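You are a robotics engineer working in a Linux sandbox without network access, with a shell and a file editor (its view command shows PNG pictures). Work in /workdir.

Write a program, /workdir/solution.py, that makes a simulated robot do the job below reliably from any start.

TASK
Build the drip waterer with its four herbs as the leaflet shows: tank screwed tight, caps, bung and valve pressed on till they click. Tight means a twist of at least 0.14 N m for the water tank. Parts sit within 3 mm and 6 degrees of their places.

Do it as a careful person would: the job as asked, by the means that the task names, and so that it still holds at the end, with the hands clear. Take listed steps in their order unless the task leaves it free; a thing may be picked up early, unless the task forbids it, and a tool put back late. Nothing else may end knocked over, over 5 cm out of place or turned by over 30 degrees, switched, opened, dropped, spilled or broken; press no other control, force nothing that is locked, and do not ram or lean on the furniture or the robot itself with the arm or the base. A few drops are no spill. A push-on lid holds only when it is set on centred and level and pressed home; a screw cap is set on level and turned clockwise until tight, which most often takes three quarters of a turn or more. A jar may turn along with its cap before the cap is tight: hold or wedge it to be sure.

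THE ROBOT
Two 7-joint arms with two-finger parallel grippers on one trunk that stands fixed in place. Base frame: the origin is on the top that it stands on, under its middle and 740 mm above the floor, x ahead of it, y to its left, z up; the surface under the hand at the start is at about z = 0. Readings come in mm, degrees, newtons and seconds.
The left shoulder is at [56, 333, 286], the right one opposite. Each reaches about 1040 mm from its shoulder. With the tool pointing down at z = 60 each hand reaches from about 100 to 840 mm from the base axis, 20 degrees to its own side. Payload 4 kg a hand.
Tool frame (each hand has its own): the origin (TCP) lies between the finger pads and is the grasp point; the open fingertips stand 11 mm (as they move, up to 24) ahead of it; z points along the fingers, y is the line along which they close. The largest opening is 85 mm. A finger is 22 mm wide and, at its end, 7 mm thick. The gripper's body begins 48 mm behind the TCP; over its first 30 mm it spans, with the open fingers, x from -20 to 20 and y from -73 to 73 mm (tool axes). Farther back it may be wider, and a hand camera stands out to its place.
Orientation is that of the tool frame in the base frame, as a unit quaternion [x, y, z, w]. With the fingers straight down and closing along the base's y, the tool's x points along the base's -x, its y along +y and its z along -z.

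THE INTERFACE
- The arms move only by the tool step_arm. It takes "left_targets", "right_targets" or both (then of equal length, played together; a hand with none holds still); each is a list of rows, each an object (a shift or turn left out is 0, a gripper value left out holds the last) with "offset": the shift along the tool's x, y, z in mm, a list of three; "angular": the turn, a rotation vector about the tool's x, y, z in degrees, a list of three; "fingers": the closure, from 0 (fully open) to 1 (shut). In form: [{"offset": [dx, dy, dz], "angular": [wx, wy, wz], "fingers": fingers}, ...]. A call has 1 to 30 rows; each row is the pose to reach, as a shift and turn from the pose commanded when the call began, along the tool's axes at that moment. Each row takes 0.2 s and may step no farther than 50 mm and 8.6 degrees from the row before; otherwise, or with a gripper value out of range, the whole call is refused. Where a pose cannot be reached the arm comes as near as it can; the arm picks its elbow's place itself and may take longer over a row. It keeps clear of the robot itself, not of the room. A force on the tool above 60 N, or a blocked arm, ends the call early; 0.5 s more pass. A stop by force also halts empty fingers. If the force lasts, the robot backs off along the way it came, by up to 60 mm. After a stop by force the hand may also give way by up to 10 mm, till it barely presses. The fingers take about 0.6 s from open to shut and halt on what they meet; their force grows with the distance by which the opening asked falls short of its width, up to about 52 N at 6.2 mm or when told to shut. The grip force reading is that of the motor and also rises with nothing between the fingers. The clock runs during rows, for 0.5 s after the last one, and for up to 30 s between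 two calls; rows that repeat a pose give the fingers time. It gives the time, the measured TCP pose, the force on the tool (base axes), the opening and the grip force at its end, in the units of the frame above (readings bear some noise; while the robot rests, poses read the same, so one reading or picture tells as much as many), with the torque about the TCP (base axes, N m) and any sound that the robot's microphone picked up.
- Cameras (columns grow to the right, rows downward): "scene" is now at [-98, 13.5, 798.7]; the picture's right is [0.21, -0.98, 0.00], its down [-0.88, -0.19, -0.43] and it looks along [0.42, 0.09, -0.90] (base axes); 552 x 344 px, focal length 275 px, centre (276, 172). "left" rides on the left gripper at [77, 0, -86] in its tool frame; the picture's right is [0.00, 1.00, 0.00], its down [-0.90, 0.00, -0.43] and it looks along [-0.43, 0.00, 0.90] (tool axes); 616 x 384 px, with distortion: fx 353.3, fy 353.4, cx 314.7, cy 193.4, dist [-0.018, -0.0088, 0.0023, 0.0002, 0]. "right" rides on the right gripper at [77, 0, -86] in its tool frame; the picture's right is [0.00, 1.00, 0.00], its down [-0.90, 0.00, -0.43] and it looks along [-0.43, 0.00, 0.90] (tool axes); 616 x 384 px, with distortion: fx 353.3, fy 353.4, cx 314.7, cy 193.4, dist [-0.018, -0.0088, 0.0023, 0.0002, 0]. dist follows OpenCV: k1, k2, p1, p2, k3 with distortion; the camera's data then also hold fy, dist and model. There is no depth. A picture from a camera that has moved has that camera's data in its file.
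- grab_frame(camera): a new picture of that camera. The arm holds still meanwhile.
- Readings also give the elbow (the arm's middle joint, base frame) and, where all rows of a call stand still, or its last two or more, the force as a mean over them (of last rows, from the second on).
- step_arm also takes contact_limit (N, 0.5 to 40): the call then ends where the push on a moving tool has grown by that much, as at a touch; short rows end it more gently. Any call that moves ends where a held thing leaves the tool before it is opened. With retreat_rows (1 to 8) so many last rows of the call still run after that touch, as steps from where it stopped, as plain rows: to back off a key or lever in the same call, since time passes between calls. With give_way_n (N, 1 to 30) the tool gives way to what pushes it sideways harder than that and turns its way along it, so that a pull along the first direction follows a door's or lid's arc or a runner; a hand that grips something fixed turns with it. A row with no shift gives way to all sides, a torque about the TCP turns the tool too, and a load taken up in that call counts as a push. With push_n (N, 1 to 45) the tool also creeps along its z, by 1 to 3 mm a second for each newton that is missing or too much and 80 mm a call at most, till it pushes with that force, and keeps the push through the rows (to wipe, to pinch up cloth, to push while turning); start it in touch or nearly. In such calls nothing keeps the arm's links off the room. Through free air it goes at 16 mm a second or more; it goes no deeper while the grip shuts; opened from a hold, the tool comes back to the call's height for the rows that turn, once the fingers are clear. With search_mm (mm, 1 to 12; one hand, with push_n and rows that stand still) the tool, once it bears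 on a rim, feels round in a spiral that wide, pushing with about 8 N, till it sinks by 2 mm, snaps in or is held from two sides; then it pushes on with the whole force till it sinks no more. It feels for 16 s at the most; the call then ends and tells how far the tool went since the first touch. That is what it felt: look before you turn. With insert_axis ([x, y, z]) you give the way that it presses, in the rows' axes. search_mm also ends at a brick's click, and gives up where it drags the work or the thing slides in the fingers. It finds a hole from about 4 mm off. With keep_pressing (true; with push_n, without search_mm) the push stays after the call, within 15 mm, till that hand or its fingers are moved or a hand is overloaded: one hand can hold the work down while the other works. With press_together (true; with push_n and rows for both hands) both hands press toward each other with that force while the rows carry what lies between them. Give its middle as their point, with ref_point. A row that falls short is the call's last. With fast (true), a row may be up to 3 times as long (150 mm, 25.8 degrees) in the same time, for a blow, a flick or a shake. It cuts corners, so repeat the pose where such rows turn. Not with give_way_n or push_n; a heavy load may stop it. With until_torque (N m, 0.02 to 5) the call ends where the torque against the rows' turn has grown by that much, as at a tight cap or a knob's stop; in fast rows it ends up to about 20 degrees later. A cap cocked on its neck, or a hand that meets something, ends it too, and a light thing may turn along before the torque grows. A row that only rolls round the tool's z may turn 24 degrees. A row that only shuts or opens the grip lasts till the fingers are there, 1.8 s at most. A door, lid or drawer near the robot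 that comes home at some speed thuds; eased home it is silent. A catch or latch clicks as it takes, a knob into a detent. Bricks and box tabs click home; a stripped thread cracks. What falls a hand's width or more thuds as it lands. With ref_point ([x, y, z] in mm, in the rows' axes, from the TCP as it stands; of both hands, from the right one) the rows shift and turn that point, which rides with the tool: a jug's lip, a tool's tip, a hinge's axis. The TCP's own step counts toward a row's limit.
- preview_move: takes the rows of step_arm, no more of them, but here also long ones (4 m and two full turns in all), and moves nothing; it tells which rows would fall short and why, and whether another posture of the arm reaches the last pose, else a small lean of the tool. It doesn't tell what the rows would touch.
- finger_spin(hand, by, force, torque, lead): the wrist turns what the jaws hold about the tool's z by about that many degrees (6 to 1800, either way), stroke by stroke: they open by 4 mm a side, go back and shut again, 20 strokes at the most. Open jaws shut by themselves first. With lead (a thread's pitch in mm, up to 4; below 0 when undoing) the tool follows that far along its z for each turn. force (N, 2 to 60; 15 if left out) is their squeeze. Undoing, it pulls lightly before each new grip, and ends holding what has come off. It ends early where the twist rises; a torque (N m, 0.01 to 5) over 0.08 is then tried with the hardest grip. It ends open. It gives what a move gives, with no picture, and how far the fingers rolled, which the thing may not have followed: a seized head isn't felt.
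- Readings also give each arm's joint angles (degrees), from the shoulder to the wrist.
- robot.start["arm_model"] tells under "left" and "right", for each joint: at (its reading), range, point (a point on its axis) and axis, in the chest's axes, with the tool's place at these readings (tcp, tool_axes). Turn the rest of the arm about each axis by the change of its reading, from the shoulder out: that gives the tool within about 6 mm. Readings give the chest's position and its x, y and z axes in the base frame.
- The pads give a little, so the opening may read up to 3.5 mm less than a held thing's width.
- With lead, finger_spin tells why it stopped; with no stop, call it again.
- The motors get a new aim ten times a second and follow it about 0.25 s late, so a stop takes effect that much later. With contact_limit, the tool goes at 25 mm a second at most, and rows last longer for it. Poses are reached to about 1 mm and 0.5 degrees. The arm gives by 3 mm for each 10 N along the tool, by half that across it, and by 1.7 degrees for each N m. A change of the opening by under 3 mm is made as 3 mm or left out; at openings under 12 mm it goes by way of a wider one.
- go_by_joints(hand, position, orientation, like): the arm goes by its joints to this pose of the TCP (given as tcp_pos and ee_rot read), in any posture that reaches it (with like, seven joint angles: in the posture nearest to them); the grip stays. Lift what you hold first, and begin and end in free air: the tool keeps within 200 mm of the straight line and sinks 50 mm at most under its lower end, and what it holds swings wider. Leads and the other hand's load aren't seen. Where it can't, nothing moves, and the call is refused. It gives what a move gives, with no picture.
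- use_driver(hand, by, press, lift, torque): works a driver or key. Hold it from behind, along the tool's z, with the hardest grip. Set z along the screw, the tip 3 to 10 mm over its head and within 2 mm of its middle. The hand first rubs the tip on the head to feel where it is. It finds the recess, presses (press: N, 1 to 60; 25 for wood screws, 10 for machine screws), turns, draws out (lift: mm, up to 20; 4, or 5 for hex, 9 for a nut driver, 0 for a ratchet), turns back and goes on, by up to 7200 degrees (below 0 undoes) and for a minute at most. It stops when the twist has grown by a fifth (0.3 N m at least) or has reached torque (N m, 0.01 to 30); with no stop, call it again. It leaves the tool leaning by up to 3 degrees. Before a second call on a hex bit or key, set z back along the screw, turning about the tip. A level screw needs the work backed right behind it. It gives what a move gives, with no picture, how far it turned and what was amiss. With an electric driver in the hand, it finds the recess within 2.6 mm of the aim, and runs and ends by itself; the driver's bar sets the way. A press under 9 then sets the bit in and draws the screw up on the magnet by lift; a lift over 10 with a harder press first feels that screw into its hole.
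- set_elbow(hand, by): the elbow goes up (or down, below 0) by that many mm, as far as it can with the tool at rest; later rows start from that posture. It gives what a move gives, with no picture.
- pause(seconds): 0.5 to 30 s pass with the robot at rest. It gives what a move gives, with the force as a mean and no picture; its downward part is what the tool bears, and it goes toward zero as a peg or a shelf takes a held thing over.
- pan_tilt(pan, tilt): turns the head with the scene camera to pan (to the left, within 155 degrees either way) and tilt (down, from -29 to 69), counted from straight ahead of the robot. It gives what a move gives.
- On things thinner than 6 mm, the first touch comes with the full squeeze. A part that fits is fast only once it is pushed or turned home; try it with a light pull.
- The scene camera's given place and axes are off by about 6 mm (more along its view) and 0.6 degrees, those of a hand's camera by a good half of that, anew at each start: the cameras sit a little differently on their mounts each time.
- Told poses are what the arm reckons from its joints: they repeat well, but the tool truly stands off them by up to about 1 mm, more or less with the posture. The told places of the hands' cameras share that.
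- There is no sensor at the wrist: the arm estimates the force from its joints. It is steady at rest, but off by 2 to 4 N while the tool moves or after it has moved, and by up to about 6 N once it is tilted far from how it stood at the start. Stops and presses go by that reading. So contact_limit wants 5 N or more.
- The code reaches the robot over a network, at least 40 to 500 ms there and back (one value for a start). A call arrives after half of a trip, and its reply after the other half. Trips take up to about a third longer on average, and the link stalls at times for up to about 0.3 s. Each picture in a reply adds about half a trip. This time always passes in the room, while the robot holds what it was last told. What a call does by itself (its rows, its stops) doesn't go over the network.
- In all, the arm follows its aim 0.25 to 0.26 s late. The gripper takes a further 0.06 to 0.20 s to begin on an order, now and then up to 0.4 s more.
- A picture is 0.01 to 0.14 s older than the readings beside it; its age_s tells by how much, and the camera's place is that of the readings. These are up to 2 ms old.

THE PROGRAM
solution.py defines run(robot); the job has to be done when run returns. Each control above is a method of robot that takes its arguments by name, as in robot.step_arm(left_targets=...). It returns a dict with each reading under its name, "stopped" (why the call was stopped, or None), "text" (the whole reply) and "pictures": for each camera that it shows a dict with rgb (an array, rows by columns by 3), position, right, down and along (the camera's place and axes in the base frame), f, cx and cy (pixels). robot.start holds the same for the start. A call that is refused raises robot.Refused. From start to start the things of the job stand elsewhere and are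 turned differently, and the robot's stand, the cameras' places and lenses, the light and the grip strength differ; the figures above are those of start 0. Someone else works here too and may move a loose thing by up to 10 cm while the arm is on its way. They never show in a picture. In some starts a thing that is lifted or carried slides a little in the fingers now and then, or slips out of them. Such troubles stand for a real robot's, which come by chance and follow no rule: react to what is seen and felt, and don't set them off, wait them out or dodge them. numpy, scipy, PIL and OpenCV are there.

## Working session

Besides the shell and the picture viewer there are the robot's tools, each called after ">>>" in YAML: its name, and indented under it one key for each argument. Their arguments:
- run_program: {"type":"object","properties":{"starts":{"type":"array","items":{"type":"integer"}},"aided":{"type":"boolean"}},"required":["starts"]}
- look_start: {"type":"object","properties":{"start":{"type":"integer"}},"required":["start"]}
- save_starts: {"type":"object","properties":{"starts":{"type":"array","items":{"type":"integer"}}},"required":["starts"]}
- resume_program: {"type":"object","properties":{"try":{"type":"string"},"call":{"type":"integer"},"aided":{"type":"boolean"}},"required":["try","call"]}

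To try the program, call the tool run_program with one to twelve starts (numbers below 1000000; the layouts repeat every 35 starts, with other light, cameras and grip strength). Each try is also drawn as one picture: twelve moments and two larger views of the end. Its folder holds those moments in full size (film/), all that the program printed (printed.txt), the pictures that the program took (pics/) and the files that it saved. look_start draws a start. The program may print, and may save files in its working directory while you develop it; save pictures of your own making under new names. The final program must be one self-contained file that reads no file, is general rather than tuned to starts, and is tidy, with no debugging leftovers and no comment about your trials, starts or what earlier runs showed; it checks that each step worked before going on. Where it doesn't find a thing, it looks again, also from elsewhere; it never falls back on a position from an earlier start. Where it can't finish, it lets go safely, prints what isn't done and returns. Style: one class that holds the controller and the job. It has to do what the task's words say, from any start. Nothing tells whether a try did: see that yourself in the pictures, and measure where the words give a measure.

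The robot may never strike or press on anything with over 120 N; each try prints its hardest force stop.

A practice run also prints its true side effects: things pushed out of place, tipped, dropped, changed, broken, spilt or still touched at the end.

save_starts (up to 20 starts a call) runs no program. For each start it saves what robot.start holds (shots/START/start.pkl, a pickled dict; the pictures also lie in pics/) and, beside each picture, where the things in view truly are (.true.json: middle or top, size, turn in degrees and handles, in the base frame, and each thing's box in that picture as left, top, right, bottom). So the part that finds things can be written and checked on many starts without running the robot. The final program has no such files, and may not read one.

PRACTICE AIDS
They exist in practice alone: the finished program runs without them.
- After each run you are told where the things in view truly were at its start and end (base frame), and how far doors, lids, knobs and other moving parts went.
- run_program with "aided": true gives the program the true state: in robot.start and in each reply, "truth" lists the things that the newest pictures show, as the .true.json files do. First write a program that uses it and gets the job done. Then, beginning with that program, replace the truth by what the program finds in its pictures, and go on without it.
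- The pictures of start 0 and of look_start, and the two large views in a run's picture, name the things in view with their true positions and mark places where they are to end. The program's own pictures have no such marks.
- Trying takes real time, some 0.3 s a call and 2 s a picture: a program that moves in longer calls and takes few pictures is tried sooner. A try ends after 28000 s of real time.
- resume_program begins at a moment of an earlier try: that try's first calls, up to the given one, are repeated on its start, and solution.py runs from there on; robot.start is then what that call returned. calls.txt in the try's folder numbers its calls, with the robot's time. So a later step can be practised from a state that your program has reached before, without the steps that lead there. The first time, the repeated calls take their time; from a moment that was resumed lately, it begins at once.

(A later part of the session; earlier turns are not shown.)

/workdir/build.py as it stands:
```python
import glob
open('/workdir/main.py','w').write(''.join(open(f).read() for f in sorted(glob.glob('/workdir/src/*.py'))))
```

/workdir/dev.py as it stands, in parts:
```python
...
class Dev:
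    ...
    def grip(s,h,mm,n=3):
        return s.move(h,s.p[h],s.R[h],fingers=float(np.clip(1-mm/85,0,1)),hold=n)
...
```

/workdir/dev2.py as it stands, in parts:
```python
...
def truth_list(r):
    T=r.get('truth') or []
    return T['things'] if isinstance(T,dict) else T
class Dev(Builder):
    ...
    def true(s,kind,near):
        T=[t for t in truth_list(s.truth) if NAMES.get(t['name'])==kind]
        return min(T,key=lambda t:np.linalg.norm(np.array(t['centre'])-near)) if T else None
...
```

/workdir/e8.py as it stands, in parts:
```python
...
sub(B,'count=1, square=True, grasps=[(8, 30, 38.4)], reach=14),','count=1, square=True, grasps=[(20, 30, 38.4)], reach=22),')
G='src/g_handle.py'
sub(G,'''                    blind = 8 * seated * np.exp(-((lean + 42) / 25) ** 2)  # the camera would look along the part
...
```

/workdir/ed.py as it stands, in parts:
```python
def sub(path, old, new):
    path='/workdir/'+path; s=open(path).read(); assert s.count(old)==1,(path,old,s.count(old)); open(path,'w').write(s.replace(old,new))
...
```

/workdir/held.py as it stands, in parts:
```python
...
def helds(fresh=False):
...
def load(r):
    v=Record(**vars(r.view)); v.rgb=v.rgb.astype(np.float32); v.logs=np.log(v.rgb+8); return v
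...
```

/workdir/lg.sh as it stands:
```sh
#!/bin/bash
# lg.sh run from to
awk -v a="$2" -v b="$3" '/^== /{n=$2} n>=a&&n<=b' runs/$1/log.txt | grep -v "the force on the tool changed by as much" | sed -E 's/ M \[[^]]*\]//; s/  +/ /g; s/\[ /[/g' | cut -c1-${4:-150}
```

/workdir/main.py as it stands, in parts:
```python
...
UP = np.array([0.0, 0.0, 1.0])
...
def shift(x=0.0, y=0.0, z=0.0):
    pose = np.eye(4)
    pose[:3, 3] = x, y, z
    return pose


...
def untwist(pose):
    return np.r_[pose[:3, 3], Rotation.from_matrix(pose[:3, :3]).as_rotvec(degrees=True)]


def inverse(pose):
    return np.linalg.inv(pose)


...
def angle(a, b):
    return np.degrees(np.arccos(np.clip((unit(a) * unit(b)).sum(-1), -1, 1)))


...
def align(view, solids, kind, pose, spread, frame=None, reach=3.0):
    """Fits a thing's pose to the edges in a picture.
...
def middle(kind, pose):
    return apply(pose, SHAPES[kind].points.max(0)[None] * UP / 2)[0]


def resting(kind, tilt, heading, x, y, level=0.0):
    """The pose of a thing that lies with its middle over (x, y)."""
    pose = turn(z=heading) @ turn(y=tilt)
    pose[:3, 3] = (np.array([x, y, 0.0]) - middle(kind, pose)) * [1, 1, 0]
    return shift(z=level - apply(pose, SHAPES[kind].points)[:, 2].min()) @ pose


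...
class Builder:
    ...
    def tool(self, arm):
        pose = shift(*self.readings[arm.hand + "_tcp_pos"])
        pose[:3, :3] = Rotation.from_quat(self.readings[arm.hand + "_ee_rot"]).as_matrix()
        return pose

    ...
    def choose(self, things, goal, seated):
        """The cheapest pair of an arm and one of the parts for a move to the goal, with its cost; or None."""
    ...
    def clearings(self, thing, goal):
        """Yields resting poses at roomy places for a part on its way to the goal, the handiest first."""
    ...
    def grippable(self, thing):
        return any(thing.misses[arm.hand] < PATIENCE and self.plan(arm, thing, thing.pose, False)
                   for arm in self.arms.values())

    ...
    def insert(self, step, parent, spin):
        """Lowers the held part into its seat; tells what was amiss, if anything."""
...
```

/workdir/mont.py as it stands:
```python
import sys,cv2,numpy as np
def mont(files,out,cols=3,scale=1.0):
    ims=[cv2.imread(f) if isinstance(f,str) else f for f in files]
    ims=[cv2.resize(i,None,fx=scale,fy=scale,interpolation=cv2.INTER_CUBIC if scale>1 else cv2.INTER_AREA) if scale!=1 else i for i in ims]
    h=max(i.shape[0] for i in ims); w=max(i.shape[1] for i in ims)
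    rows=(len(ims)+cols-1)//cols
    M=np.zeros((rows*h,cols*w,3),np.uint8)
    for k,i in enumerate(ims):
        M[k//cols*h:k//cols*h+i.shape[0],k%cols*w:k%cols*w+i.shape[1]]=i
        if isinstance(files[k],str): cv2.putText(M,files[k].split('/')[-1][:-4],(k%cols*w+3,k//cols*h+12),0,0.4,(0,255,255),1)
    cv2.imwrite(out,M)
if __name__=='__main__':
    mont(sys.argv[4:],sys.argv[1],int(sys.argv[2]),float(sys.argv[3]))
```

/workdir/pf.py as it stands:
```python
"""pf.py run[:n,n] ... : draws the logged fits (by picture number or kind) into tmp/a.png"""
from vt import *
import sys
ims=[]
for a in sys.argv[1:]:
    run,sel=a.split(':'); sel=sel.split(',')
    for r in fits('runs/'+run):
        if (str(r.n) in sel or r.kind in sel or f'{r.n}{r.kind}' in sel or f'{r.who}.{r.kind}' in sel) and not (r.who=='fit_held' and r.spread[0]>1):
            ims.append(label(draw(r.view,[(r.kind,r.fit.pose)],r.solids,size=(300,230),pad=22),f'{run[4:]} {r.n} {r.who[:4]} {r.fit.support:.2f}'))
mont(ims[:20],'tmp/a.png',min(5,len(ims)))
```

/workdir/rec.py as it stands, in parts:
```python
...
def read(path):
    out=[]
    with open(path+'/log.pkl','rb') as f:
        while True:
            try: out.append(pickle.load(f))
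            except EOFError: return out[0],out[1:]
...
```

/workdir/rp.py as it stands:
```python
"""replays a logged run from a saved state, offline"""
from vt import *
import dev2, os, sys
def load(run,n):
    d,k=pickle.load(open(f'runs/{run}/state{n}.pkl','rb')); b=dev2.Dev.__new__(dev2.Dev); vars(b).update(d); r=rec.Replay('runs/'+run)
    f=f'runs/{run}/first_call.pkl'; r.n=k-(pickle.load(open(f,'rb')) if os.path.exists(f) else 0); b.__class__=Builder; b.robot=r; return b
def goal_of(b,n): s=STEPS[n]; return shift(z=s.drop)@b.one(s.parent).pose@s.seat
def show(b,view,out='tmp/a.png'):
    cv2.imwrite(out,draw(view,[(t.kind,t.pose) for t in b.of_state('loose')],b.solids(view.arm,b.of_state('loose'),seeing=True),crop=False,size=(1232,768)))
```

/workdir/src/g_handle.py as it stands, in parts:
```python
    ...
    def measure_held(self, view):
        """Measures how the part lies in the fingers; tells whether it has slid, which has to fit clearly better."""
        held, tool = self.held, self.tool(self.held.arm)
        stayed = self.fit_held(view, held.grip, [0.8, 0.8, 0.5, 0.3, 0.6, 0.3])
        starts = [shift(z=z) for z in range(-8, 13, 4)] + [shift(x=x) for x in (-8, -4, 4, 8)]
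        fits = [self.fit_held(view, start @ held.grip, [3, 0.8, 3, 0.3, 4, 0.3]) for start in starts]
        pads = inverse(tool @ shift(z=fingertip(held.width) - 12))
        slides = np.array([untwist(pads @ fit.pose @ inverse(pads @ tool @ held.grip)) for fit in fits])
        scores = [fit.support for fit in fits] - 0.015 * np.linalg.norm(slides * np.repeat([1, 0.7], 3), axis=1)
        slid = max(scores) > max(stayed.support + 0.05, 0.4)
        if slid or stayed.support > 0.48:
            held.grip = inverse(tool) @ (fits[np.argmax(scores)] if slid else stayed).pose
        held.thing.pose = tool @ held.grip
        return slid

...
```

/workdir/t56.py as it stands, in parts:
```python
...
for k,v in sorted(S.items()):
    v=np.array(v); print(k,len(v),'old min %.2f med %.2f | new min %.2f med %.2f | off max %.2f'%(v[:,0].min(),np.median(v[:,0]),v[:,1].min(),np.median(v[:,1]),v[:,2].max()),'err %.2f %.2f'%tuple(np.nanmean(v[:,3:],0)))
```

```bash
cd /workdir && for r in 035_start{41,44,37,10,15,21}; do echo "-- $r"; ./lg.sh $r 18 18 150 | grep -E "left [0-9]|pressed|heard|valve|picked|locate" | grep -v "==" | sed -E 's/\| t [0-9.]+ (left|right)//'| cut -c1-135; done; python3 pf.py 035_start10:fit_held.valve 035_start21:fit_held.valve 035_start37:fit_held.valve 035_start41:fit_held.valve 035_start44:fit_held.valve 035_start15:fit_held.valve
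```

```text
-- 035_start41
 pick right valve [254.8 -594.4 8.7] seated
 picked True o 18.0 tilt 30
 [547] fit_held valve sup 0.98 n 43 ch [-0.3 0. 0.2 0. -0.4 -0. ] at [275.1 -310.6 347.7] err [0.1 1.4 -0.3] (-90.0, 0)
 [547] held valve slide [-0.2 0. 0.2 0. -0.4 -0. ] err [0.1 1.4 -0.3] 0
 [547] locate lid sup 0.92 n 85 ch [-0. 1.4 -0.1 0.4 -0.1 0. ] at [275. -309.9 299.4] err [0. 1.1 0.4] (-147.0, 0)
 left 6.2  [275.1, -330.6, 341.4] F [0.5, 0.0, 0.3] o 18.0
 pushed, left 3.6  [275.6, -331.1, 338.6] F [0.8, 0.8, 12.8] o 18.0
 [552] heard: snap
 pressed 20  [275.1, -330.3, 334.9] F [0.3, -0.8, 14.2] o 18.0
 [556] sits valve sup 0.95 n 42 ch [-0.7 -0.6 0.5 -0.3 0.3 0. ] at [274.3 -310.6 318. ] err [-0.7 0.4 -0. ] (-90.0, 1)
-- 035_start44
 pick left valve [447.5 68.1 8.7] seated
 picked False o 85.0 tilt 45
 pick left valve [443. 64.3 8.7] seated
 picked True o 18.0 tilt 30
 [597] fit_held valve sup 0.88 n 40 ch [-0.4 -0. 0.1 -0. -0.3 0. ] at [215. 58.9 347.6] err [-1. -1.1 -0.4] (64.0, 0)
 [597] held valve SLID [0.6 -0. 1.2 0. -4.8 0. ] err [-1.8 -2.7 -0.2] 0
 [606] fit_held valve sup 1.00 n 42 ch [-0.3 0.1 -0.4 -0. 0.3 0. ] at [217.4 -168. 58.2] err [-0.6 -0. -1.8] (3.0, 95)
 [606] held valve slide [-0.3 0.1 -0.4 -0. 0.3 0. ] err [-0.6 -0. -1.8] 95
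Trying again, as the valve has slid.
 pick left valve [217.5 -167.5 8.7] seated
 picked True o 17.6 tilt 30
 [623] fit_held valve sup 0.88 n 40 ch [-0.3 -0.2 0.2 0. -0.2 -0. ] at [214.8 59.2 347.4] err [-1.2 -0.8 0.4] (37.0, 1)
 [623] held valve SLID [-0.2 -0.3 2.1 0. -3.7 -0. ] err [-3. -2.8 0.6] 1
 [623] locate lid sup 0.87 n 79 ch [-1.4 -1.4 -0.2 -0.4 0.4 0. ] at [213.8 57.8 299.3] err [-1.2 -1.2 0.3] (15.0, 0)
 left 9.5  [229.2, 74.7, 345.3] F [3.3, -0.3, 1.4] o 17.6
 pushed, left 9.3  [229.6, 75.2, 344.9] F [4.2, 0.3, 11.7] o 17.6
 [628] fit_held valve sup 1.00 n 40 ch [-0. 0. 0. 0. -0.1 -0. ] at [213.7 57.6 343. ] err [-3.3 -3.4 -0. ] (37.0, 4)
 [628] held valve slide [-0. 0. 0. 0. -0.1 -0. ] err [-3.3 -3.4 -0. ] 4
 [628] locate lid sup 0.97 n 75 ch [-0.6 -0.5 -0.3 -0.4 0.4 0. ] at [213.2 57.4 299.2] err [-1.8 -1.6 0.2] (15.0, 0)
 left 9.2  [228.3, 74.2, 345.2] F [3.4, 0.8, 0.4] o 17.6
 pushed, left 9.0  [228.5, 72.1, 344.9] F [3.8, -0.2, 6.5] o 17.6
 [633] fit_held valve sup 1.00 n 40 ch [-0.1 0.1 -0. 0. -0. -0. ] at [213.3 57.2 345. ] err [-3.7 -2.8 0. ] (37.0, 5)
 [633] held valve slide [-0.1 0.1 -0. 0. -0. -0. ] err [-3.7 -2.8 0. ] 5
 [633] locate lid sup 1.00 n 78 ch [-0.2 -0.2 -0.3 -0.4 0.4 0. ] at [213. 57.1 299.2] err [-2. -1.9 0.2] (16.0, 0)
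 left 9.3  [230.2, 76.2, 344.9] F [2.6, 0.1, 0.8] o 17.6
 pushed, left 9.4  [230.5, 74.2, 345.0] F [3.2, 0.8, 6.3] o 17.6
 [638] fit_held valve sup 1.00 n 40 ch [-0. 0. 0. 0. -0. -0.] at [214.2 58.8 344.8] err [-3.8 -3.2 -0.2] (37.0, 4)
 [638] held valve slide [-0. 0. 0. 0. -0. -0.] err [-3.8 -3.2 -0.2] 4
 [638] locate lid sup 0.97 n 76 ch [-0.1 -0.5 -0.3 -0.5 0.4 0. ] at [212.9 56.6 299.2] err [-2.1 -1.4 0.2] (17.0, 0)
 left 7.3  [226.0, 71.9, 343.1] F [3.8, -0.7, -0.8] o 17.6
 pushed, left 4.5  [227.2, 71.7, 340.0] F [2.9, 0.7, 12.3] o 17.6
 pressed 20  [226.9, 71.9, 338.8] F [3.1, 0.4, 20.0] o 17.6
 [644] heard: snap
 pressed 27  [226.9, 71.1, 334.5] F [2.8, 0.8, 26.2] o 17.6
 [648] sits valve sup 1.00 n 38 ch [0.6 0.4 -0.6 0.2 -0.2 0. ] at [213.5 57. 316.9] err [-2.5 -1. -0.1] (37.0, 1)
-- 035_start37
 pick right valve [332.8 -265.8 8.7] seated
 picked True o 18.0 tilt 30
 [679] fit_held valve sup 0.91 n 44 ch [1.1 0.5 0.7 -0. -0.3 0. ] at [308.6 50.3 345.5] err [-0.4 0.3 -0.5] (-58.0, 2)
 [679] held valve slide [1.1 0.5 0.7 -0. -0.3 0. ] err [-0.4 0.3 -0.5] 2
 [679] locate lid sup 0.83 n 87 ch [0.3 1. -0.2 0.4 0.4 0. ] at [309.3 51.6 299.3] err [-0.7 1.6 0.3] (-100.0, 0)
 left 5.7  [320.6, 35.0, 342.2] F [2.1, 0.5, 0.7] o 18.0
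 pushed, left 4.3  [320.8, 35.2, 340.5] F [0.9, 1.0, 11.3] o 18.0
 pressed 20  [321.2, 35.1, 339.4] F [1.4, 1.5, 19.7] o 18.0
 [685] heard: snap
 pressed 27  [320.9, 35.7, 334.4] F [1.1, 1.3, 27.0] o 18.0
 [689] sits valve sup 1.00 n 41 ch [1.4 -0.6 -0.4 0.2 0.1 0. ] at [310.7 51. 317.1] err [0.7 -0. 0.1] (-59.0, 0)
-- 035_start10
 pick right valve [242.8 -634.3 8.7] seated
 picked True o 18.1 tilt 30
 [586] fit_held valve sup 0.87 n 45 ch [-0.7 0.3 -0. -0. -0.3 0.1] at [236.8 -422.6 347.7] err [0.8 0.4 -0.3] (-142.0, 1)
 [586] held valve SLID [0.4 0.4 0.7 -0. -3.8 0. ] err [1.8 1.1 -0.2] 1
 [592] fit_held valve sup 1.00 n 42 ch [-0.1 -0.1 -0.3 -0. 0.2 0. ] at [197.4 -632.2 59. ] err [-0.6 -0.2 -2. ] (-5.0, 94)
 [592] held valve slide [-0.2 -0.1 -0.3 -0. 0.2 0. ] err [-0.6 -0.2 -2. ] 94
Trying again, as the valve has slid.
 pick right valve [197.5 -632.5 8.7] seated
 picked True o 18.1 tilt 45
 [607] fit_held valve sup 0.97 n 38 ch [0.2 0.4 0. -0.1 -0.1 0.1] at [236.2 -422.8 346.9] err [0.2 0.2 -0.1] (-83.0, 1)
 [607] held valve slide [0.2 0.3 0. -0.1 -0.1 0.1] err [0.2 0.2 -0.1] 1
 [607] locate lid sup 0.97 n 92 ch [0.6 0.1 -0.4 0.2 -0.3 0. ] at [237.5 -423.1 299.1] err [0.5 0.9 0.1] (69.0, 0)
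 left 7.1  [226.8, -438.6, 344.8] F [-0.3, 1.5, 2.0] o 18.1
 pushed, left 5.0  [226.7, -438.8, 342.5] F [0.2, 1.7, 9.5] o 18.1
 pressed 20  [227.4, -439.8, 340.7] F [-0.7, 1.2, 19.7] o 18.1
 [613] heard: snap
 pressed 27  [226.9, -439.4, 336.0] F [-0.5, 0.0, 25.3] o 18.1
 [617] sits valve sup 0.87 n 67 ch [-0.1 -0.9 -1.3 3.1 -2.4 0. ] at [237.4 -423.9 316.2] err [-0.6 0.1 -0.8] (-83.0, 0)
-- 035_start15
 pick left valve [464.4 -271.9 8.7] seated
 picked True o 18.1 tilt 45
 [593] fit_held valve sup 1.00 n 39 ch [-0.4 -0.6 -0.2 0.1 -0.2 -0.1] at [307.6 130.5 347.7] err [-1.4 -0.5 -0.3] (49.0, 2)
 [593] held valve slide [-0.4 -0.6 -0.2 0.1 -0.2 -0.1] err [-1.4 -0.5 -0.3] 2
 [593] locate lid sup 0.99 n 88 ch [-0. -0.8 -0.4 -0.2 0.2 0. ] at [308.7 129.7 299.1] err [-0.3 -0.3 0.1] (-71.0, 0)
 left 7.3  [321.1, 143.4, 344.8] F [1.2, 1.1, -1.5] o 18.1
 pushed, left 3.8  [323.0, 143.3, 341.2] F [0.6, 1.8, 10.8] o 18.1
 [598] heard: snap
 pressed 20  [322.6, 142.8, 335.8] F [1.6, 3.0, 18.2] o 18.1
 [602] sits valve sup 0.98 n 66 ch [1. -0.2 -1.3 -3.2 2.3 0. ] at [309.7 129.5 316.2] err [-0.3 -0.5 -0.8] (50.0, 0)
-- 035_start21
 pick left valve [259.6 -192.1 8.7] ('to', array([275. , -167.5, 8.7]), array([-1., 0., 0.]))
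 picked True o 18.1 tilt 0
 [581] fit_held valve sup 0.99 n 70 ch [0.5 -0.1 0.1 0. -0.1 0. ] at [262.3 -167.2 58.6] err [1.3 -0.2 -0.4] (122.0, 90)
 [581] held valve slide [0.5 -0.1 0.1 0. -0.1 0. ] err [1.3 -0.2 -0.4] 90
 pick left valve [262.5 -167.5 8.7] seated
 picked True o 17.6 tilt 30
 [607] fit_held valve sup 0.98 n 43 ch [-0.1 0. 0. -0. -0.1 0. ] at [311.2 151.6 347.5] err [0.2 -0.4 0.5] (100.0, 1)
 [607] held valve slide [-0.1 0. 0. -0. -0.1 0. ] err [0.2 -0.4 0.5] 1
 [607] locate lid sup 0.70 n 84 ch [-0.9 -1.8 -0. -0.5 0. 0. ] at [310.5 149.7 299.5] err [-0.5 -2.3 0.5] (78.0, 0)
 left 5.5  [311.3, 169.6, 340.4] F [0.2, -1.7, -1.3] o 17.6
 pushed, left 3.9  [312.2, 169.6, 338.5] F [-0.1, -1.5, 11.5] o 17.6
 [612] heard: snap
 pressed 20  [311.8, 170.2, 334.4] F [0.7, -0.7, 19.6] o 17.6
 [616] sits valve sup 1.00 n 41 ch [1.6 0.6 0.1 0.1 -0.6 0. ] at [312.1 150.3 317.6] err [0.1 0.3 -0.4] (100.0, 2)
```

View /workdir/tmp/a.png

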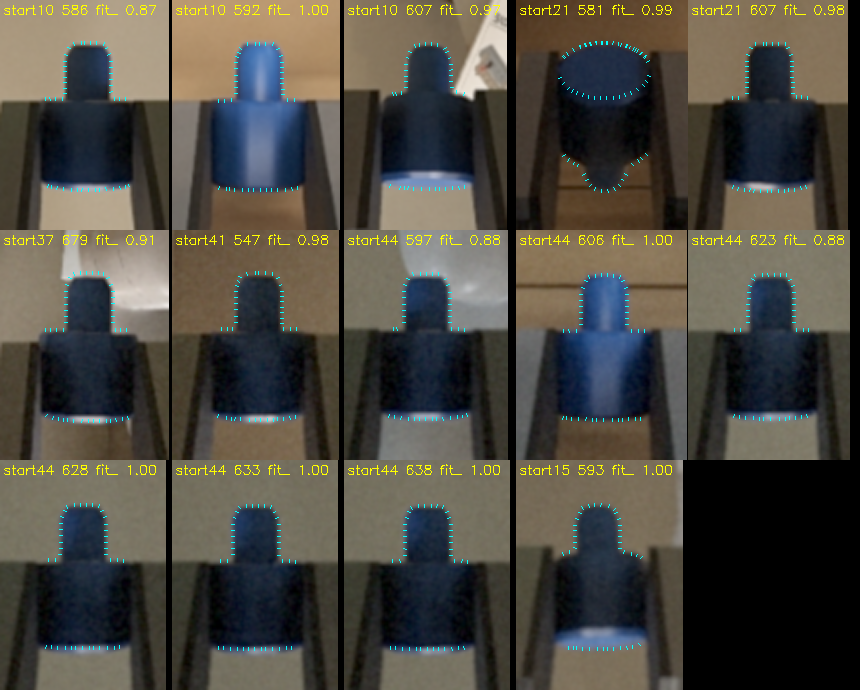

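```bash
cd /workdir && for f in runs/03[1-5]*/log.txt; do grep -B1 "SLID" $f | grep -v "^--" | sed -E 's/  +/ /g; s/\[ /[/g' | awk -v f=$(echo $f | cut -d/ -f2 | sed 's/_start/_/') 'NR%2==1{s=$5; n=$7} NR%2==0{print f, "stayed",s,"n",n, $0}' | cut -c1-140; done; cat t44.py; python3 t44.py 'runs/03[45]*'
```

```text
035_10 stayed 0.78 n 78  [306] held dripper SLID [-0.7 0.4 0.3 -0.2 0.8 0.2] err [-0.8 -0.3 -0.9] 1
035_10 stayed 0.87 n 45  [586] held valve SLID [0.4 0.4 0.7 -0. -3.8 0. ] err [1.8 1.1 -0.2] 1
035_15 stayed 0.81 n 169  [188] held herb SLID [-0.6 -0.1 -0.2 0. 1.9 0. ] err [-0.1 0.2 0. ] 0
035_18 stayed 0.81 n 162  [225] held herb SLID [-0.1 0.1 0.3 0. 1.5 -0. ] err [0.2 -0.7 0.1] 0
035_21 stayed 0.87 n 126  [504] held tank SLID [1.4 -0. -0.8 -0.1 -1.5 0.1] err [0.9 -1. 0.9] 0
035_37 stayed 0.72 n 99  [270] held herb SLID [-0.4 0. -0.9 0. 2.6 -0. ] err [0.1 0.8 0.7] 0
035_37 stayed 0.90 n 81  [385] held dripper SLID [-0.1 0.2 2.4 -0.2 -2.1 0.5] err [-2. -2.1 -0.8] 2
035_44 stayed 0.88 n 40  [597] held valve SLID [0.6 -0. 1.2 0. -4.8 0. ] err [-1.8 -2.7 -0.2] 0
035_44 stayed 0.88 n 40  [623] held valve SLID [-0.2 -0.3 2.1 0. -3.7 -0. ] err [-3. -2.8 0.6] 1
from main import *
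import glob,pickle,sys
np.set_printoptions(precision=1,suppress=True,linewidth=200)
for d in sorted(glob.glob('runs/'+sys.argv[1])):
    try: f=open(d+'/fits.pkl','rb')
    except: continue
    R=[]
    while True:
        try: R.append(pickle.load(f))
        except EOFError: break
    F=[r for r in R if getattr(r,'who','')=='fit_held' and r.spread[0]<1]; T=[r for r in F if r.true and np.linalg.norm(middle(r.kind,r.pose)-r.true['centre'])<25]
    out=[]
    for r in T:
        e=r.tool[:3,:3].T@(r.true['centre']-middle(r.kind,r.pose)); tilt=angle(r.pose[:3,2],UP)
        if np.linalg.norm(e)>2.6 or abs(tilt-r.true['tilt'])>2.5: out.append(f"{r.n} {r.kind} {e} {tilt:.0f}/{r.true['tilt']}")
    print(d[5:],len(F),len(T),out)
```

```bash
cd /workdir && python3 t44.py '03[1-5]*' | cut -c1-250; cat held.py
```

```text
031_start1 23 18 ['308 herb [-0.7 -0.2  1.2] 0/11', '374 cross [ 5.6 -0.2  0.5] 0/2']
031_start12 0 0 []
031_start14 11 10 ['293 dripper [-8.4  0.1  9.8] 0/6', '297 dripper [-10.4   0.2  16.2] 0/5', '301 dripper [-11.3  -1.   14.9] 5/16']
031_start19 21 15 []
031_start5 1 0 []
031_start8 0 0 []
032_start40 0 0 []
032_start45 0 0 []
032_start47 0 0 []
032_start48 0 0 []
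032_start53 0 0 []
032_start55 0 0 []
032_start58 0 0 []
032_start60 0 0 []
032_start62 0 0 []
032_start8 0 0 []
033_start1 10 10 ['315 post [ 5.3 -0.4 -0.3] 0/0']
033_start12 0 0 []
033_start14 21 21 ['301 post [ 5.7 -0.5 -0.4] 0/0', '595 tank [-0.9 -0.4  6. ] 0/0']
033_start19 11 11 []
033_start5 9 9 []
033_start8 19 19 ['392 dripper [-1.   0.6  2.1] 0/6']
034_start12 24 24 ['324 cross [-6.1  0.2  0.8] 0/0']
034_start19 27 27 ['532 tank [2.6 0.3 0.8] 1/3', '537 tank [ 2.5 -0.1  1.4] 0/3', '542 tank [ 2.  -0.4  0.8] 1/4']
034_start36 22 22 ['262 post [ 3.7 -0.2  1.2] 0/0', '344 dripper [-1.7 -0.   8.5] 0/10']
034_start37 21 21 ['653 valve [ 2.2 -0.3 -2.5] 0/6']
034_start38 22 22 ['318 dripper [ 1.2 -0.5 -0.1] 0/3']
034_start39 20 20 ['328 dripper [ 1.  -1.8  0. ] 0/3']
034_start41 7 7 []
034_start42 25 24 ['199 herb [-0.3  0.3  4.1] 0/1', '255 cross [ 3.4  0.4 -1.2] 0/8', '308 dripper [-1.9  0.7  2.8] 0/1', '613 valve [ 1.3 -0.3 -2.8] 3/1', '618 valve [ 1.4 -0.6 -2.4] 3/1']
034_start44 16 16 ['191 herb [-0.2 -0.1 10.8] 0/1', '314 cross [5.9 0.7 0.5] 0/4']
034_start5 22 22 ['359 cross [ 2.7 -0.1 -2. ] 0/9']
035_start10 25 25 ['327 dripper [0.4 0.7 0.6] 0/3', '592 valve [ 0.5  0.1 -2.4] 90/94']
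035_start13 15 15 []
035_start15 21 21 []
035_start18 4 4 []
035_start20 0 0 []
035_start21 21 21 []
035_start22 2 2 ['155 bung [-0.2  0.5 -3.3] 0/5']
035_start37 22 22 []
035_start41 20 20 []
035_start44 25 25 ['606 valve [ 0.4  0.1 -2.3] 90/95', '628 valve [ 2.5  0.3 -3.9] 0/4', '633 valve [ 2.4  1.1 -3.8] 0/5', '638 valve [ 2.5  0.8 -4.2] 1/4']
from vt import *
import glob,os
def helds(fresh=False):
    if os.path.exists('tmp/held2.pkl') and not fresh: return pickle.load(open('tmp/held2.pkl','rb'))
    out=[]
    for d in sorted(glob.glob('runs/0[1-9]*')):
        if not os.path.exists(d+'/fits.pkl'): continue
        R=[]
        with open(d+'/fits.pkl','rb') as f:
            while True:
                try: R.append(pickle.load(f))
                except EOFError: break
        R=[r for r in R if getattr(r,'who','')=='fit_held' and r.spread[0]<1]
        if not R: continue
        st,L=rec.read(d); n0=pickle.load(open(d+'/first_call.pkl','rb')) if os.path.exists(d+'/first_call.pkl') else 0; last=None
        for r in R:
            first=last is None or last.kind!=r.kind or r.n-last.n>10; last=r
            if not first: continue
            r.view=mkview(L[r.n-1-n0][2]['pictures'][r.hand]); r.view.camera=r.camera; r.run=d[5:].replace('start',''); r.view.rgb=r.view.rgb.astype(np.float16); del r.view.logs
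            if r.true and np.linalg.norm(middle(r.kind,r.pose)-r.true['centre'])>25: r.true=None
            out.append(r)
    pickle.dump(out,open('tmp/held2.pkl','wb')); return out
def load(r):
    v=Record(**vars(r.view)); v.rgb=v.rgb.astype(np.float32); v.logs=np.log(v.rgb+8); return v
if __name__=='__main__':
    H=helds(True); S={}
    for r in H:
        f=align(load(r),r.solids,r.kind,r.pose,[0.8,0.8,0.5,0.3,1,0.3],r.frame); r.f=f; S.setdefault(r.kind,[]).append(f.support)
    for k,v in S.items(): print(k,len(v),np.sort(v).round(2)[:12].tolist())
    W=sorted(H,key=lambda r:r.f.support)[:21]
    mont([label(draw(load(r),[(r.kind,r.f.pose)],r.solids,size=(215,230),pad=20),f'{r.run} {r.n} {r.f.support:.2f}') for r in W],'tmp/a.png',7)
```

```bash
cd /workdir && cat > t73.py <<'E'
from held import *
H=helds(True); out=[]
for r in H:
    if not r.true: continue
    v=load(r); grip=inverse(r.tool)@r.pose
    stayed=align(v,r.solids,r.kind,r.pose,[0.8,0.8,0.5,0.3,0.6,0.3],r.frame)
    starts = [shift(z=z) for z in range(-8, 13, 4)] + [shift(x=x) for x in (-8, -4, 4, 8)]
    fs=[align(v,r.solids,r.kind,r.tool@s@grip,[3,0.8,3,0.3,4,0.3],r.frame) for s in starts]
    pads=inverse(r.frame); slides=np.array([untwist(pads@f.pose@inverse(pads@r.pose)) for f in fs])
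    def err(f): return np.r_[r.tool[:3,:3].T@(middle(r.kind,f.pose)-r.true['centre']),angle(f.pose[:3,2],UP)-r.true['tilt']]
    out.append(Record(run=r.run,n=r.n,kind=r.kind,stayed=stayed.support,es=err(stayed),sup=np.array([f.support for f in fs]),slides=slides,ef=np.array([err(f) for f in fs]),lean=np.degrees(np.arctan2(grip[2, 0], -grip[2, 2]))))
pickle.dump(out,open('tmp/held3.pkl','wb')); print(len(out))
E
OMP_NUM_THREADS=1 timeout 560 python3 t73.py; cat > t74.py <<'E'
from vt import *
np.set_printoptions(precision=1,suppress=True,linewidth=200)
O=pickle.load(open('tmp/held3.pkl','rb'))
for o in sorted(O,key=lambda o:o.stayed):
    sc=o.sup-0.015*np.linalg.norm(o.slides*np.repeat([1,.7],3),axis=1); k=sc.argmax()
    slid=sc[k]>max(o.stayed+.05,.4)
    if slid or np.linalg.norm(o.es[:3])>3 or abs(o.es[3])>3.5: print(o.run,o.n,o.kind,'%.0f'%o.lean,'S' if slid else '-','%.2f %.2f'%(o.stayed,o.sup[k]),o.es,o.ef[k],o.slides[k][[0,2,4]])
E
python3 t74.py
```

```text
510
018_0 292 dripper -93 S 0.19 0.94 [ 4.  -0.1  0.2  4.1] [-0.3  0.7 -2.6 -1.6] [-3.8 -4.3  5.4]
031_1 374 cross -15 S 0.19 0.94 [-5.6  0.4 -0.7 -1.8] [ 0.1  0.1  0.4 -1. ] [ 5.8  1.  -1.1]
034_12 324 cross 15 S 0.19 0.83 [ 5.9 -0.1 -1.3  0.5] [-0.  -0.1  0.5  0.2] [-6.2  1.4  0.2]
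034_44 314 cross -15 S 0.26 0.91 [-5.1 -0.9 -0.2 -3.4] [ 0.7 -1.  -0.4 -0.9] [ 7.   0.5 -3.1]
034_5 359 cross -15 S 0.31 0.84 [-1.1  0.   2.6 -8.3] [-0.3 -0.   0.4 -0.9] [ 3.8 -0.4 -8.1]
033_14 595 tank 0 S 0.33 0.89 [ 1.8  0.2 -5.7  0.2] [ 1.1  0.4 -0.2  0.2] [0.1 5.8 0.3]
034_42 255 cross -15 S 0.44 0.87 [-1.5 -0.4  2.4 -5.6] [-0.6 -0.3 -0.1 -1.4] [ 4.  -0.1 -6.5]
034_42 199 herb -0 S 0.53 0.80 [ 1.9 -0.7 -3.6  0.2] [-0.4 -0.5  0.9  1.6] [-0.7  5.   2.8]
033_14 301 post -0 S 0.59 0.99 [-3.5  0.3 -0.   2. ] [-2.4  0.4  2.7  0.7] [2.8 2.3 0.5]
034_44 191 herb 0 S 0.61 0.85 [  3.   -0.  -10.2  -0.3] [-1.3 -0.   0.5  0.4] [-1.5 11.3  1.3]
034_37 653 valve 15 S 0.65 0.92 [-2.1  0.4  2.4 -5.2] [-0.3  0.4  0.7 -0.8] [ 1.1 -1.   5.2]
034_41 183 herb -0 S 0.67 0.77 [-0.2 -0.2  0.1  1. ] [-0.2 -0.3 -0.1  1.6] [ 0.1 -0.4  1.4]
033_8 193 herb -0 S 0.70 0.79 [-0.1 -0.2 -0.3  0.9] [-0.5 -0.2  0.3  1.2] [0.5 1.3 1.3]
035_15 243 herb 15 S 0.72 0.79 [-0.8 -0.1  0.4  0.5] [-1.  -0.1  0.7  0.8] [-0.3  0.3  1. ]
031_1 336 herb -0 S 0.73 0.82 [-0.9 -0.2  0.2  1. ] [-1.2 -0.2  0.6  1.3] [-0.6  0.9  1.1]
034_36 262 post -0 S 0.73 0.96 [-1.9  0.1 -2.   2.2] [-0.1  0.1  0.8  0.2] [3.4 2.1 0.2]
031_1 308 herb -56 - 0.73 0.76 [  0.6   0.4  -1.  -10.9] [ 0.1  0.3 -0.5 -9.2] [-0.6  0.7  1.8]
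034_37 268 herb 30 S 0.73 0.84 [-1.6 -0.3  0.8  0.5] [-1.9 -0.4  0.1  2.9] [ 0.1 -1.1  2.8]
018_0 363 cap -1 S 0.74 0.91 [ 7.5  1.3 -6.9  1.1] [ 3.   1.  -2.6  7.1] [-4.8  3.5 -6.3]
034_38 318 dripper 60 S 0.75 0.85 [-0.2 -0.5  0.5 -2.2] [-1.9 -0.4  2.5  1. ] [ 0.6  1.5 -3.7]
035_37 270 herb 30 S 0.76 0.85 [-0.6 -0.6  0.5  0. ] [-0.9 -0.5 -0.3  2.3] [-0.  -0.9  2.6]
034_39 307 dripper -90 S 0.76 0.95 [-0.6  0.2  0.3 -0.5] [-0.9  0.4  0.9 -0.2] [-0.8  1.  -0.8]
034_19 226 herb -0 S 0.77 0.84 [ 0.4 -0.5  1.3  0.7] [ 0.2 -0.5  1.4  1.1] [0.1 0.3 1.2]
031_14 168 herb -0 S 0.77 0.84 [-0.2  0.5  0.2  0.8] [-0.4  0.5  0.5  1.2] [-0.4  0.4  1.3]
033_8 570 lid -15 S 0.77 0.88 [-0.4 -0.4  0.7  0.9] [-1.1 -0.4  1.8  1.9] [-0.1  1.8 -1.7]
034_5 188 herb -0 S 0.77 0.85 [ 0.1  0.1 -0.2  0.7] [ 0.3  0.1 -0.5  1.1] [ 0.2 -0.4  1.2]
035_10 306 dripper 45 S 0.78 0.92 [ 1.5  0.9  1.  -0.7] [ 0.6  0.8  0.6 -0.1] [-0.6  0.3  0.8]
035_21 564 lid -0 S 0.78 0.86 [-0.8 -0.4  0.5  0.3] [-0.9 -0.4  0.8  1. ] [ 0.6  0.6 -0.9]
031_1 465 dripper -90 S 0.79 0.98 [-1.2  0.1 -0.5 -0.5] [-1.5 -0.1  1.   2.6] [-1.8  0.1  3.7]
034_44 340 dripper 45 S 0.80 0.99 [ 1.1  0.1  1.4 -0.8] [-1.9 -0.   3.   1.1] [-3.4  2.3  2.3]
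034_42 442 cap 0 S 0.80 1.00 [0.  0.4 0.2 0.2] [ 0.3  0.6 -0.2  1.8] [-0.4 -0.6  1.8]
034_44 509 cap 0 S 0.80 0.99 [-0.5 -0.8 -0.   0.5] [-0.9 -0.7  0.3  2.2] [-1.3  0.   2.2]
035_15 188 herb -0 S 0.80 0.89 [-0.  -0.1  0.1  1.3] [-0.1 -0.2 -0.   1.9] [-0.3 -0.2  1.9]
035_18 225 herb -0 S 0.81 0.88 [-0.6  0.2 -0.1  1.2] [-0.7  0.1 -0.1  1.6] [0.1 0.3 1.5]
034_39 263 dripper 60 S 0.81 0.92 [ 0.6 -0.5  0.1 -1.4] [ 0.3 -0.6  1.2  1.1] [ 1.3  0.8 -2.7]
034_12 151 dripper -75 S 0.82 0.93 [ 0.6  0.3 -0.7 -1. ] [ 0.1  0.3  0.3 -1.7] [-1.2  1.2  1.6]
033_14 453 cap 0 S 0.83 0.97 [-0.1 -0.3 -0.6 -0.3] [-0.5 -0.2 -0.1  1.2] [-1.3  0.3  2. ]
034_19 585 lid 0 S 0.83 0.92 [-0.3  0.3 -0.2  0.2] [-0.   0.3 -0.9  0.3] [ 0.1 -0.9  0.2]
034_36 300 dripper 45 S 0.83 1.00 [ 0.8 -0.6  0.9 -0.8] [-1.1 -0.5  3.6  2.4] [ 0.2  2.9 -3.1]
034_38 418 dripper -75 S 0.84 0.94 [-0.4  0.5  0.7 -1.7] [ 0.1  0.6 -1.9  1.5] [ 1.1 -1.4 -3.6]
034_5 665 lid 0 S 0.84 0.95 [ 0.1 -0.6  0.2  0.4] [-1.  -0.6  2.4  1.4] [-0.8  2.5 -1.5]
034_36 344 dripper 75 - 0.85 0.99 [ 2.2 -0.2 -8.3 -9.7] [-0.4 -0.1  1.2 -2.8] [-0.3  7.4 -7. ]
033_8 434 cap 0 S 0.86 0.95 [-0.1  0.5  0.2  0.1] [ 0.6  0.5 -0.8  2. ] [ 0.9 -1.   2. ]
034_38 437 cap 0 S 0.87 0.94 [-0.7 -0.3  0.1  0.7] [-0.3 -0.4 -0.5  1.6] [ 0.1 -0.8  1.5]
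018_0 307 dripper -61 - 0.87 0.88 [-3.6  1.4  5.4 -0.1] [-3.   1.4  4.5 -0. ] [ 1.9 -0.7 -0.3]
035_10 586 valve 60 S 0.87 1.00 [-0.2 -0.2  1.  -0.9] [-0.9 -0.1  1.9  2.6] [-0.5  0.7 -3.8]
035_44 597 valve 60 S 0.88 1.00 [-0.4 -0.4  1.4  0.1] [-1.4 -0.4  2.8  4.7] [-0.4  1.2 -4.8]
035_44 623 valve 60 S 0.88 1.00 [-1.1 -0.4  1.  -0.8] [-2.6 -0.4  3.3  2.6] [-0.9  2.1 -3.7]
033_19 313 dripper 45 S 0.88 1.00 [ 0.4 -0.5  0.4 -0.8] [ 0.9 -0.5 -1.8  0.6] [ 1.1 -2.1 -1.5]
018_2 185 post -15 - 0.88 0.85 [-2.3  0.   2.5  0.3] [-1.7  0.1  1.7  0.2] [-0.4 -1.4  0.4]
034_19 303 dripper 45 S 0.90 1.00 [ 1.   0.1 -0.6 -0.5] [ 0.9  0.1 -1.9 -0.3] [ 0.4 -1.1 -0.3]
035_37 385 dripper 75 S 0.90 1.00 [ 1.4  0.2  0.3 -1.1] [0.  0.1 3.  0.3] [-0.6  2.4 -2.1]
018_0 323 cap 5 - 0.91 0.93 [-5.8  1.8  5.8  4. ] [-2.   1.9  0.9  2. ] [ 4.6 -5.2 -3. ]
033_8 392 dripper 45 - 0.92 1.00 [ 0.5 -0.1 -1.9 -5.6] [ 0.4 -0.1 -1.1 -1. ] [ 1.5  0.6 -5. ]
034_42 308 dripper -60 - 0.92 1.00 [ 1.4 -0.7 -2.7 -0.4] [ 0.3 -0.7 -0.8 -0.1] [-1.9  1.8  0.9]
035_22 155 bung 15 - 0.93 0.99 [-1.5 -0.5  2.8 -3.8] [-1.1 -0.5  1.7 -1.1] [-0.4 -2.2 -3.9]
```

```bash
cd /workdir && python3 - <<'E'
from ed import *
sub('src/g_handle.py',"slid = max(scores) > max(stayed.support + 0.05, 0.4)","slid = stayed.support < 0.72 and max(scores) > max(stayed.support + 0.05, 0.4)")
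E
cat ed.py; python3 build.py; grep -n "^things" runs/035_start13/log.txt; python3 - <<'E'
import sys; sys.path.insert(0,'/workdir')
from rp import *
b=load('035_start13',15)
for t in b.things:
    if t.state!='seated': print(t.kind,t.state,middle(t.kind,t.pose),t.pose[:3,2],t.quality,t.range)
st,L=rec.read('runs/035_start13')
ims=[]
for n,(name,k,r) in enumerate(L):
    if name=='grab_frame' and n+1 in (492,502,596):
        p=r['pictures'][k['camera']]['rgb']; ims.append((255*(p[:,:,::-1]/255.)**0.7).astype('uint8'))
        print(n+1,[(t['name'],t['centre'],t['yaw'],t['tilt']) for t in dev2.truth_list(r) if 'tank' in t['name']])
ims.append(cv2.resize(st['pictures']['scene']['rgb'][:,:,::-1],(616,384)))
mont(ims,'tmp/a.png',2)
E
```

```text
def sub(path, old, new):
    path='/workdir/'+path; s=open(path).read(); assert s.count(old)==1,(path,old,s.count(old)); open(path,'w').write(s.replace(old,new))
def between(path, a, b, new):
    path='/workdir/'+path; s=open(path).read(); i=s.index(a); j=s.index(b,i) if b else len(s); open(path,'w').write(s[:i]+new+s[j:])
3:things [('valve', 0.46), ('dripper', 0.53)] 23 bench [ 278.8 -277. ]
bench fixed [ 740. -530.  750.] [0. 0. 1.] 1.0 1000.0
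leaflet fixed [513.   64.  148.2] [0. 0. 1.] 1.0 1000.0
rack fixed [ 434.6 -206.1   15.5] [0. 0. 1.] 1.0 1000.0
base fixed [329.3  61.2  22. ] [0. 0. 1.] 1.0 1000.0
valve loose [ 337.7 -119.4    8.7] [ 0.5 -0.9  0. ] 0.7806128 205.38105231795944
tank loose [289.  433.2  29.5] [ 1.  -0.2  0. ] 0.76998925 393.2006133786483
strainer loose [419.9 314.6  15.5] [0. 0. 1.] 0.96315527 426.50703065738867
lid loose [528.6 363.8  15. ] [0. 0. 1.] 0.9402721 421.33152428606286
492 [('tank strainer', [419.0, 315.0, 16.0], 20.0, 0), ('tank lid', [529.0, 364.0, 15.0], 29.0, 0), ('water tank', [310.0, 452.0, 29.0], 94.0, 90)]
502 [('tank strainer', [419.0, 315.0, 16.0], 20.0, 0), ('tank lid', [529.0, 364.0, 15.0], 29.0, 0), ('water tank', [355.0, 451.0, 29.0], 96.0, 90)]
596 [('tank strainer', [419.0, 315.0, 16.0], 20.0, 0), ('tank lid', [529.0, 364.0, 15.0], 29.0, 0), ('water tank', [399.0, 466.0, 29.0], -84.0, 90)]
```

View /workdir/tmp/a.png

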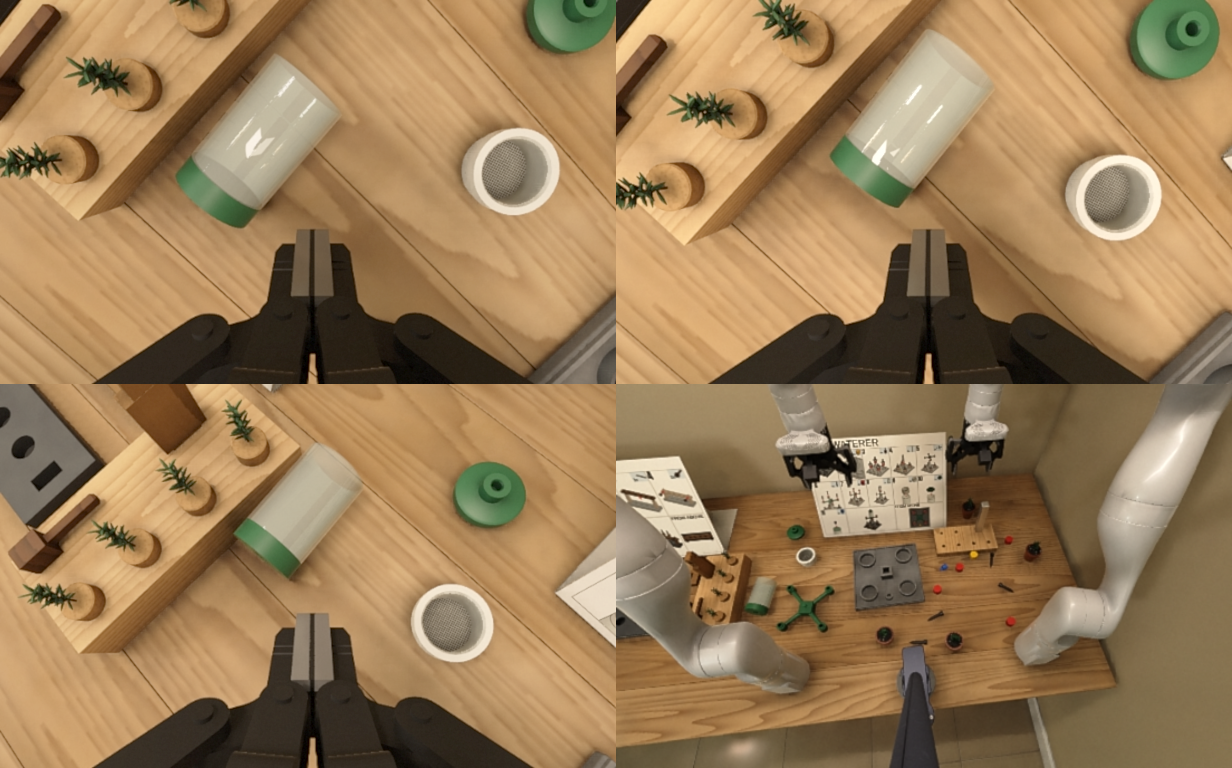

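```bash
cd /workdir && cat > t75.py <<'E'
from rp import *
import time
b=load('035_start13',15); t=b.one('tank'); goal=goal_of(b,15)
for x,y,h in ((289,433,-11),(310,452,4),(355,451,6),(399,466,6)):
    t.pose=resting('tank',90,h,x,y); t0=time.time(); out=[]
    for pose in b.clearings(t,goal):
        c=b.choose([t],pose,False)
        out.append(c and (round(c[0]),c[1].hand))
        if len(out)>9: break
    print(x,y,b.grippable(t),out,time.time()-t0)
E
python3 t75.py
```

```text
289 433 False [(77, 'left'), (50, 'right'), (62, 'right'), (57, 'right'), (53, 'right'), (77, 'left'), (70, 'left'), (69, 'left'), None, (69, 'left')] 34.23906135559082
310 452 False [(90, 'right'), (82, 'left'), (84, 'right'), (76, 'right'), (72, 'right'), (92, 'right'), (80, 'right'), (83, 'right'), (86, 'right'), (82, 'right')] 42.63055109977722
355 451 False [(102, 'left'), (81, 'left'), (83, 'right'), (101, 'left'), (102, 'left'), (105, 'left'), (81, 'left'), (82, 'right'), (86, 'right'), (82, 'right')] 38.61935496330261
399 466 False [None, None, None, None, None, None, None, None, None, None] 47.99534630775452
```

```bash
cd /workdir && for f in runs/03[1-5]*/log.txt; do awk -v f=$f '/^  pick /{p=$0} /^== /{s=$0} /DROP|slipped/{if($0~/slipped/)print f,p; else print "    ",$0}' $f; done | sed -E 's/  +/ /g; s/\[ /[/g' | cut -c1-150; python3 - <<'E'
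import sys; sys.path.insert(0,'/workdir')
import rec
st,L=rec.read('/workdir/runs/035_start18')
for n in range(234,241):
    name,k,r=L[n-1]
    if name!='grab_frame':
        h='right'; print(n,name,r['time_s'],r[h+'_tcp_pos'],r[h+'_opening'],r.get('heard'),(r['stopped'] or '')[:130])
E
```

```text
runs/031_start5/log.txt pick right bung [131.5 -423.3 12.5] seated
runs/033_start8/log.txt pick right dripper [613. -746.2 6.2] seated
runs/033_start8/log.txt pick right dripper [91.1 -500.5 6.2] ('to', array([21.6, -687.5, 4.3]), array([1. , 0. , 0.1]))
runs/033_start8/log.txt pick right tank [522.5 -113.9 29.5] ('to', array([447.5, -112.5, 0. ]), array([0., 0., 1.]))
runs/034_start36/log.txt pick left tank [472.5 442.5 50. ] seated
 DROP tank tool [471.3 442.2 155.4] call 506 dt 1.6
 DROP lies ([568.0, 466.0, 30.0], 90) base [347.4 74.2]
runs/034_start42/log.txt pick right dripper [235.3 -82.6 6.2] seated
 DROP dripper tool [300.1 -67.1 174.5] call 323 dt 4.8
 DROP lies ([301.0, -67.0, 6.0], 85) base [305.5 67.5]
runs/035_start18/log.txt pick right herb [56.6 -565.5 41.5] seated
 DROP herb tool [67.4 -570. 128.9] call 239 dt 1.8
 DROP lies ([102.0, -544.0, 25.0], 81) base [309.4 -350.1]
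234 step_arm 412.5 [68.9, -573.0, 142.7] 85.3 None 
236 step_arm 415.1 [67.0, -569.1, 122.7] 65.1 None 
237 step_arm 418.7 [58.3, -564.7, 49.0] 65.1 None 
238 step_arm 420.0 [58.6, -564.6, 48.9] 49.1 None 
239 step_arm 421.8 [67.4, -570.0, 128.9] 44.3 None stopped in row 7 (right hand): the held thing left the tool; the commanded pose is now the measured one
240 step_arm 424.9 [74.2, -573.6, 188.7] 44.3 None 
```

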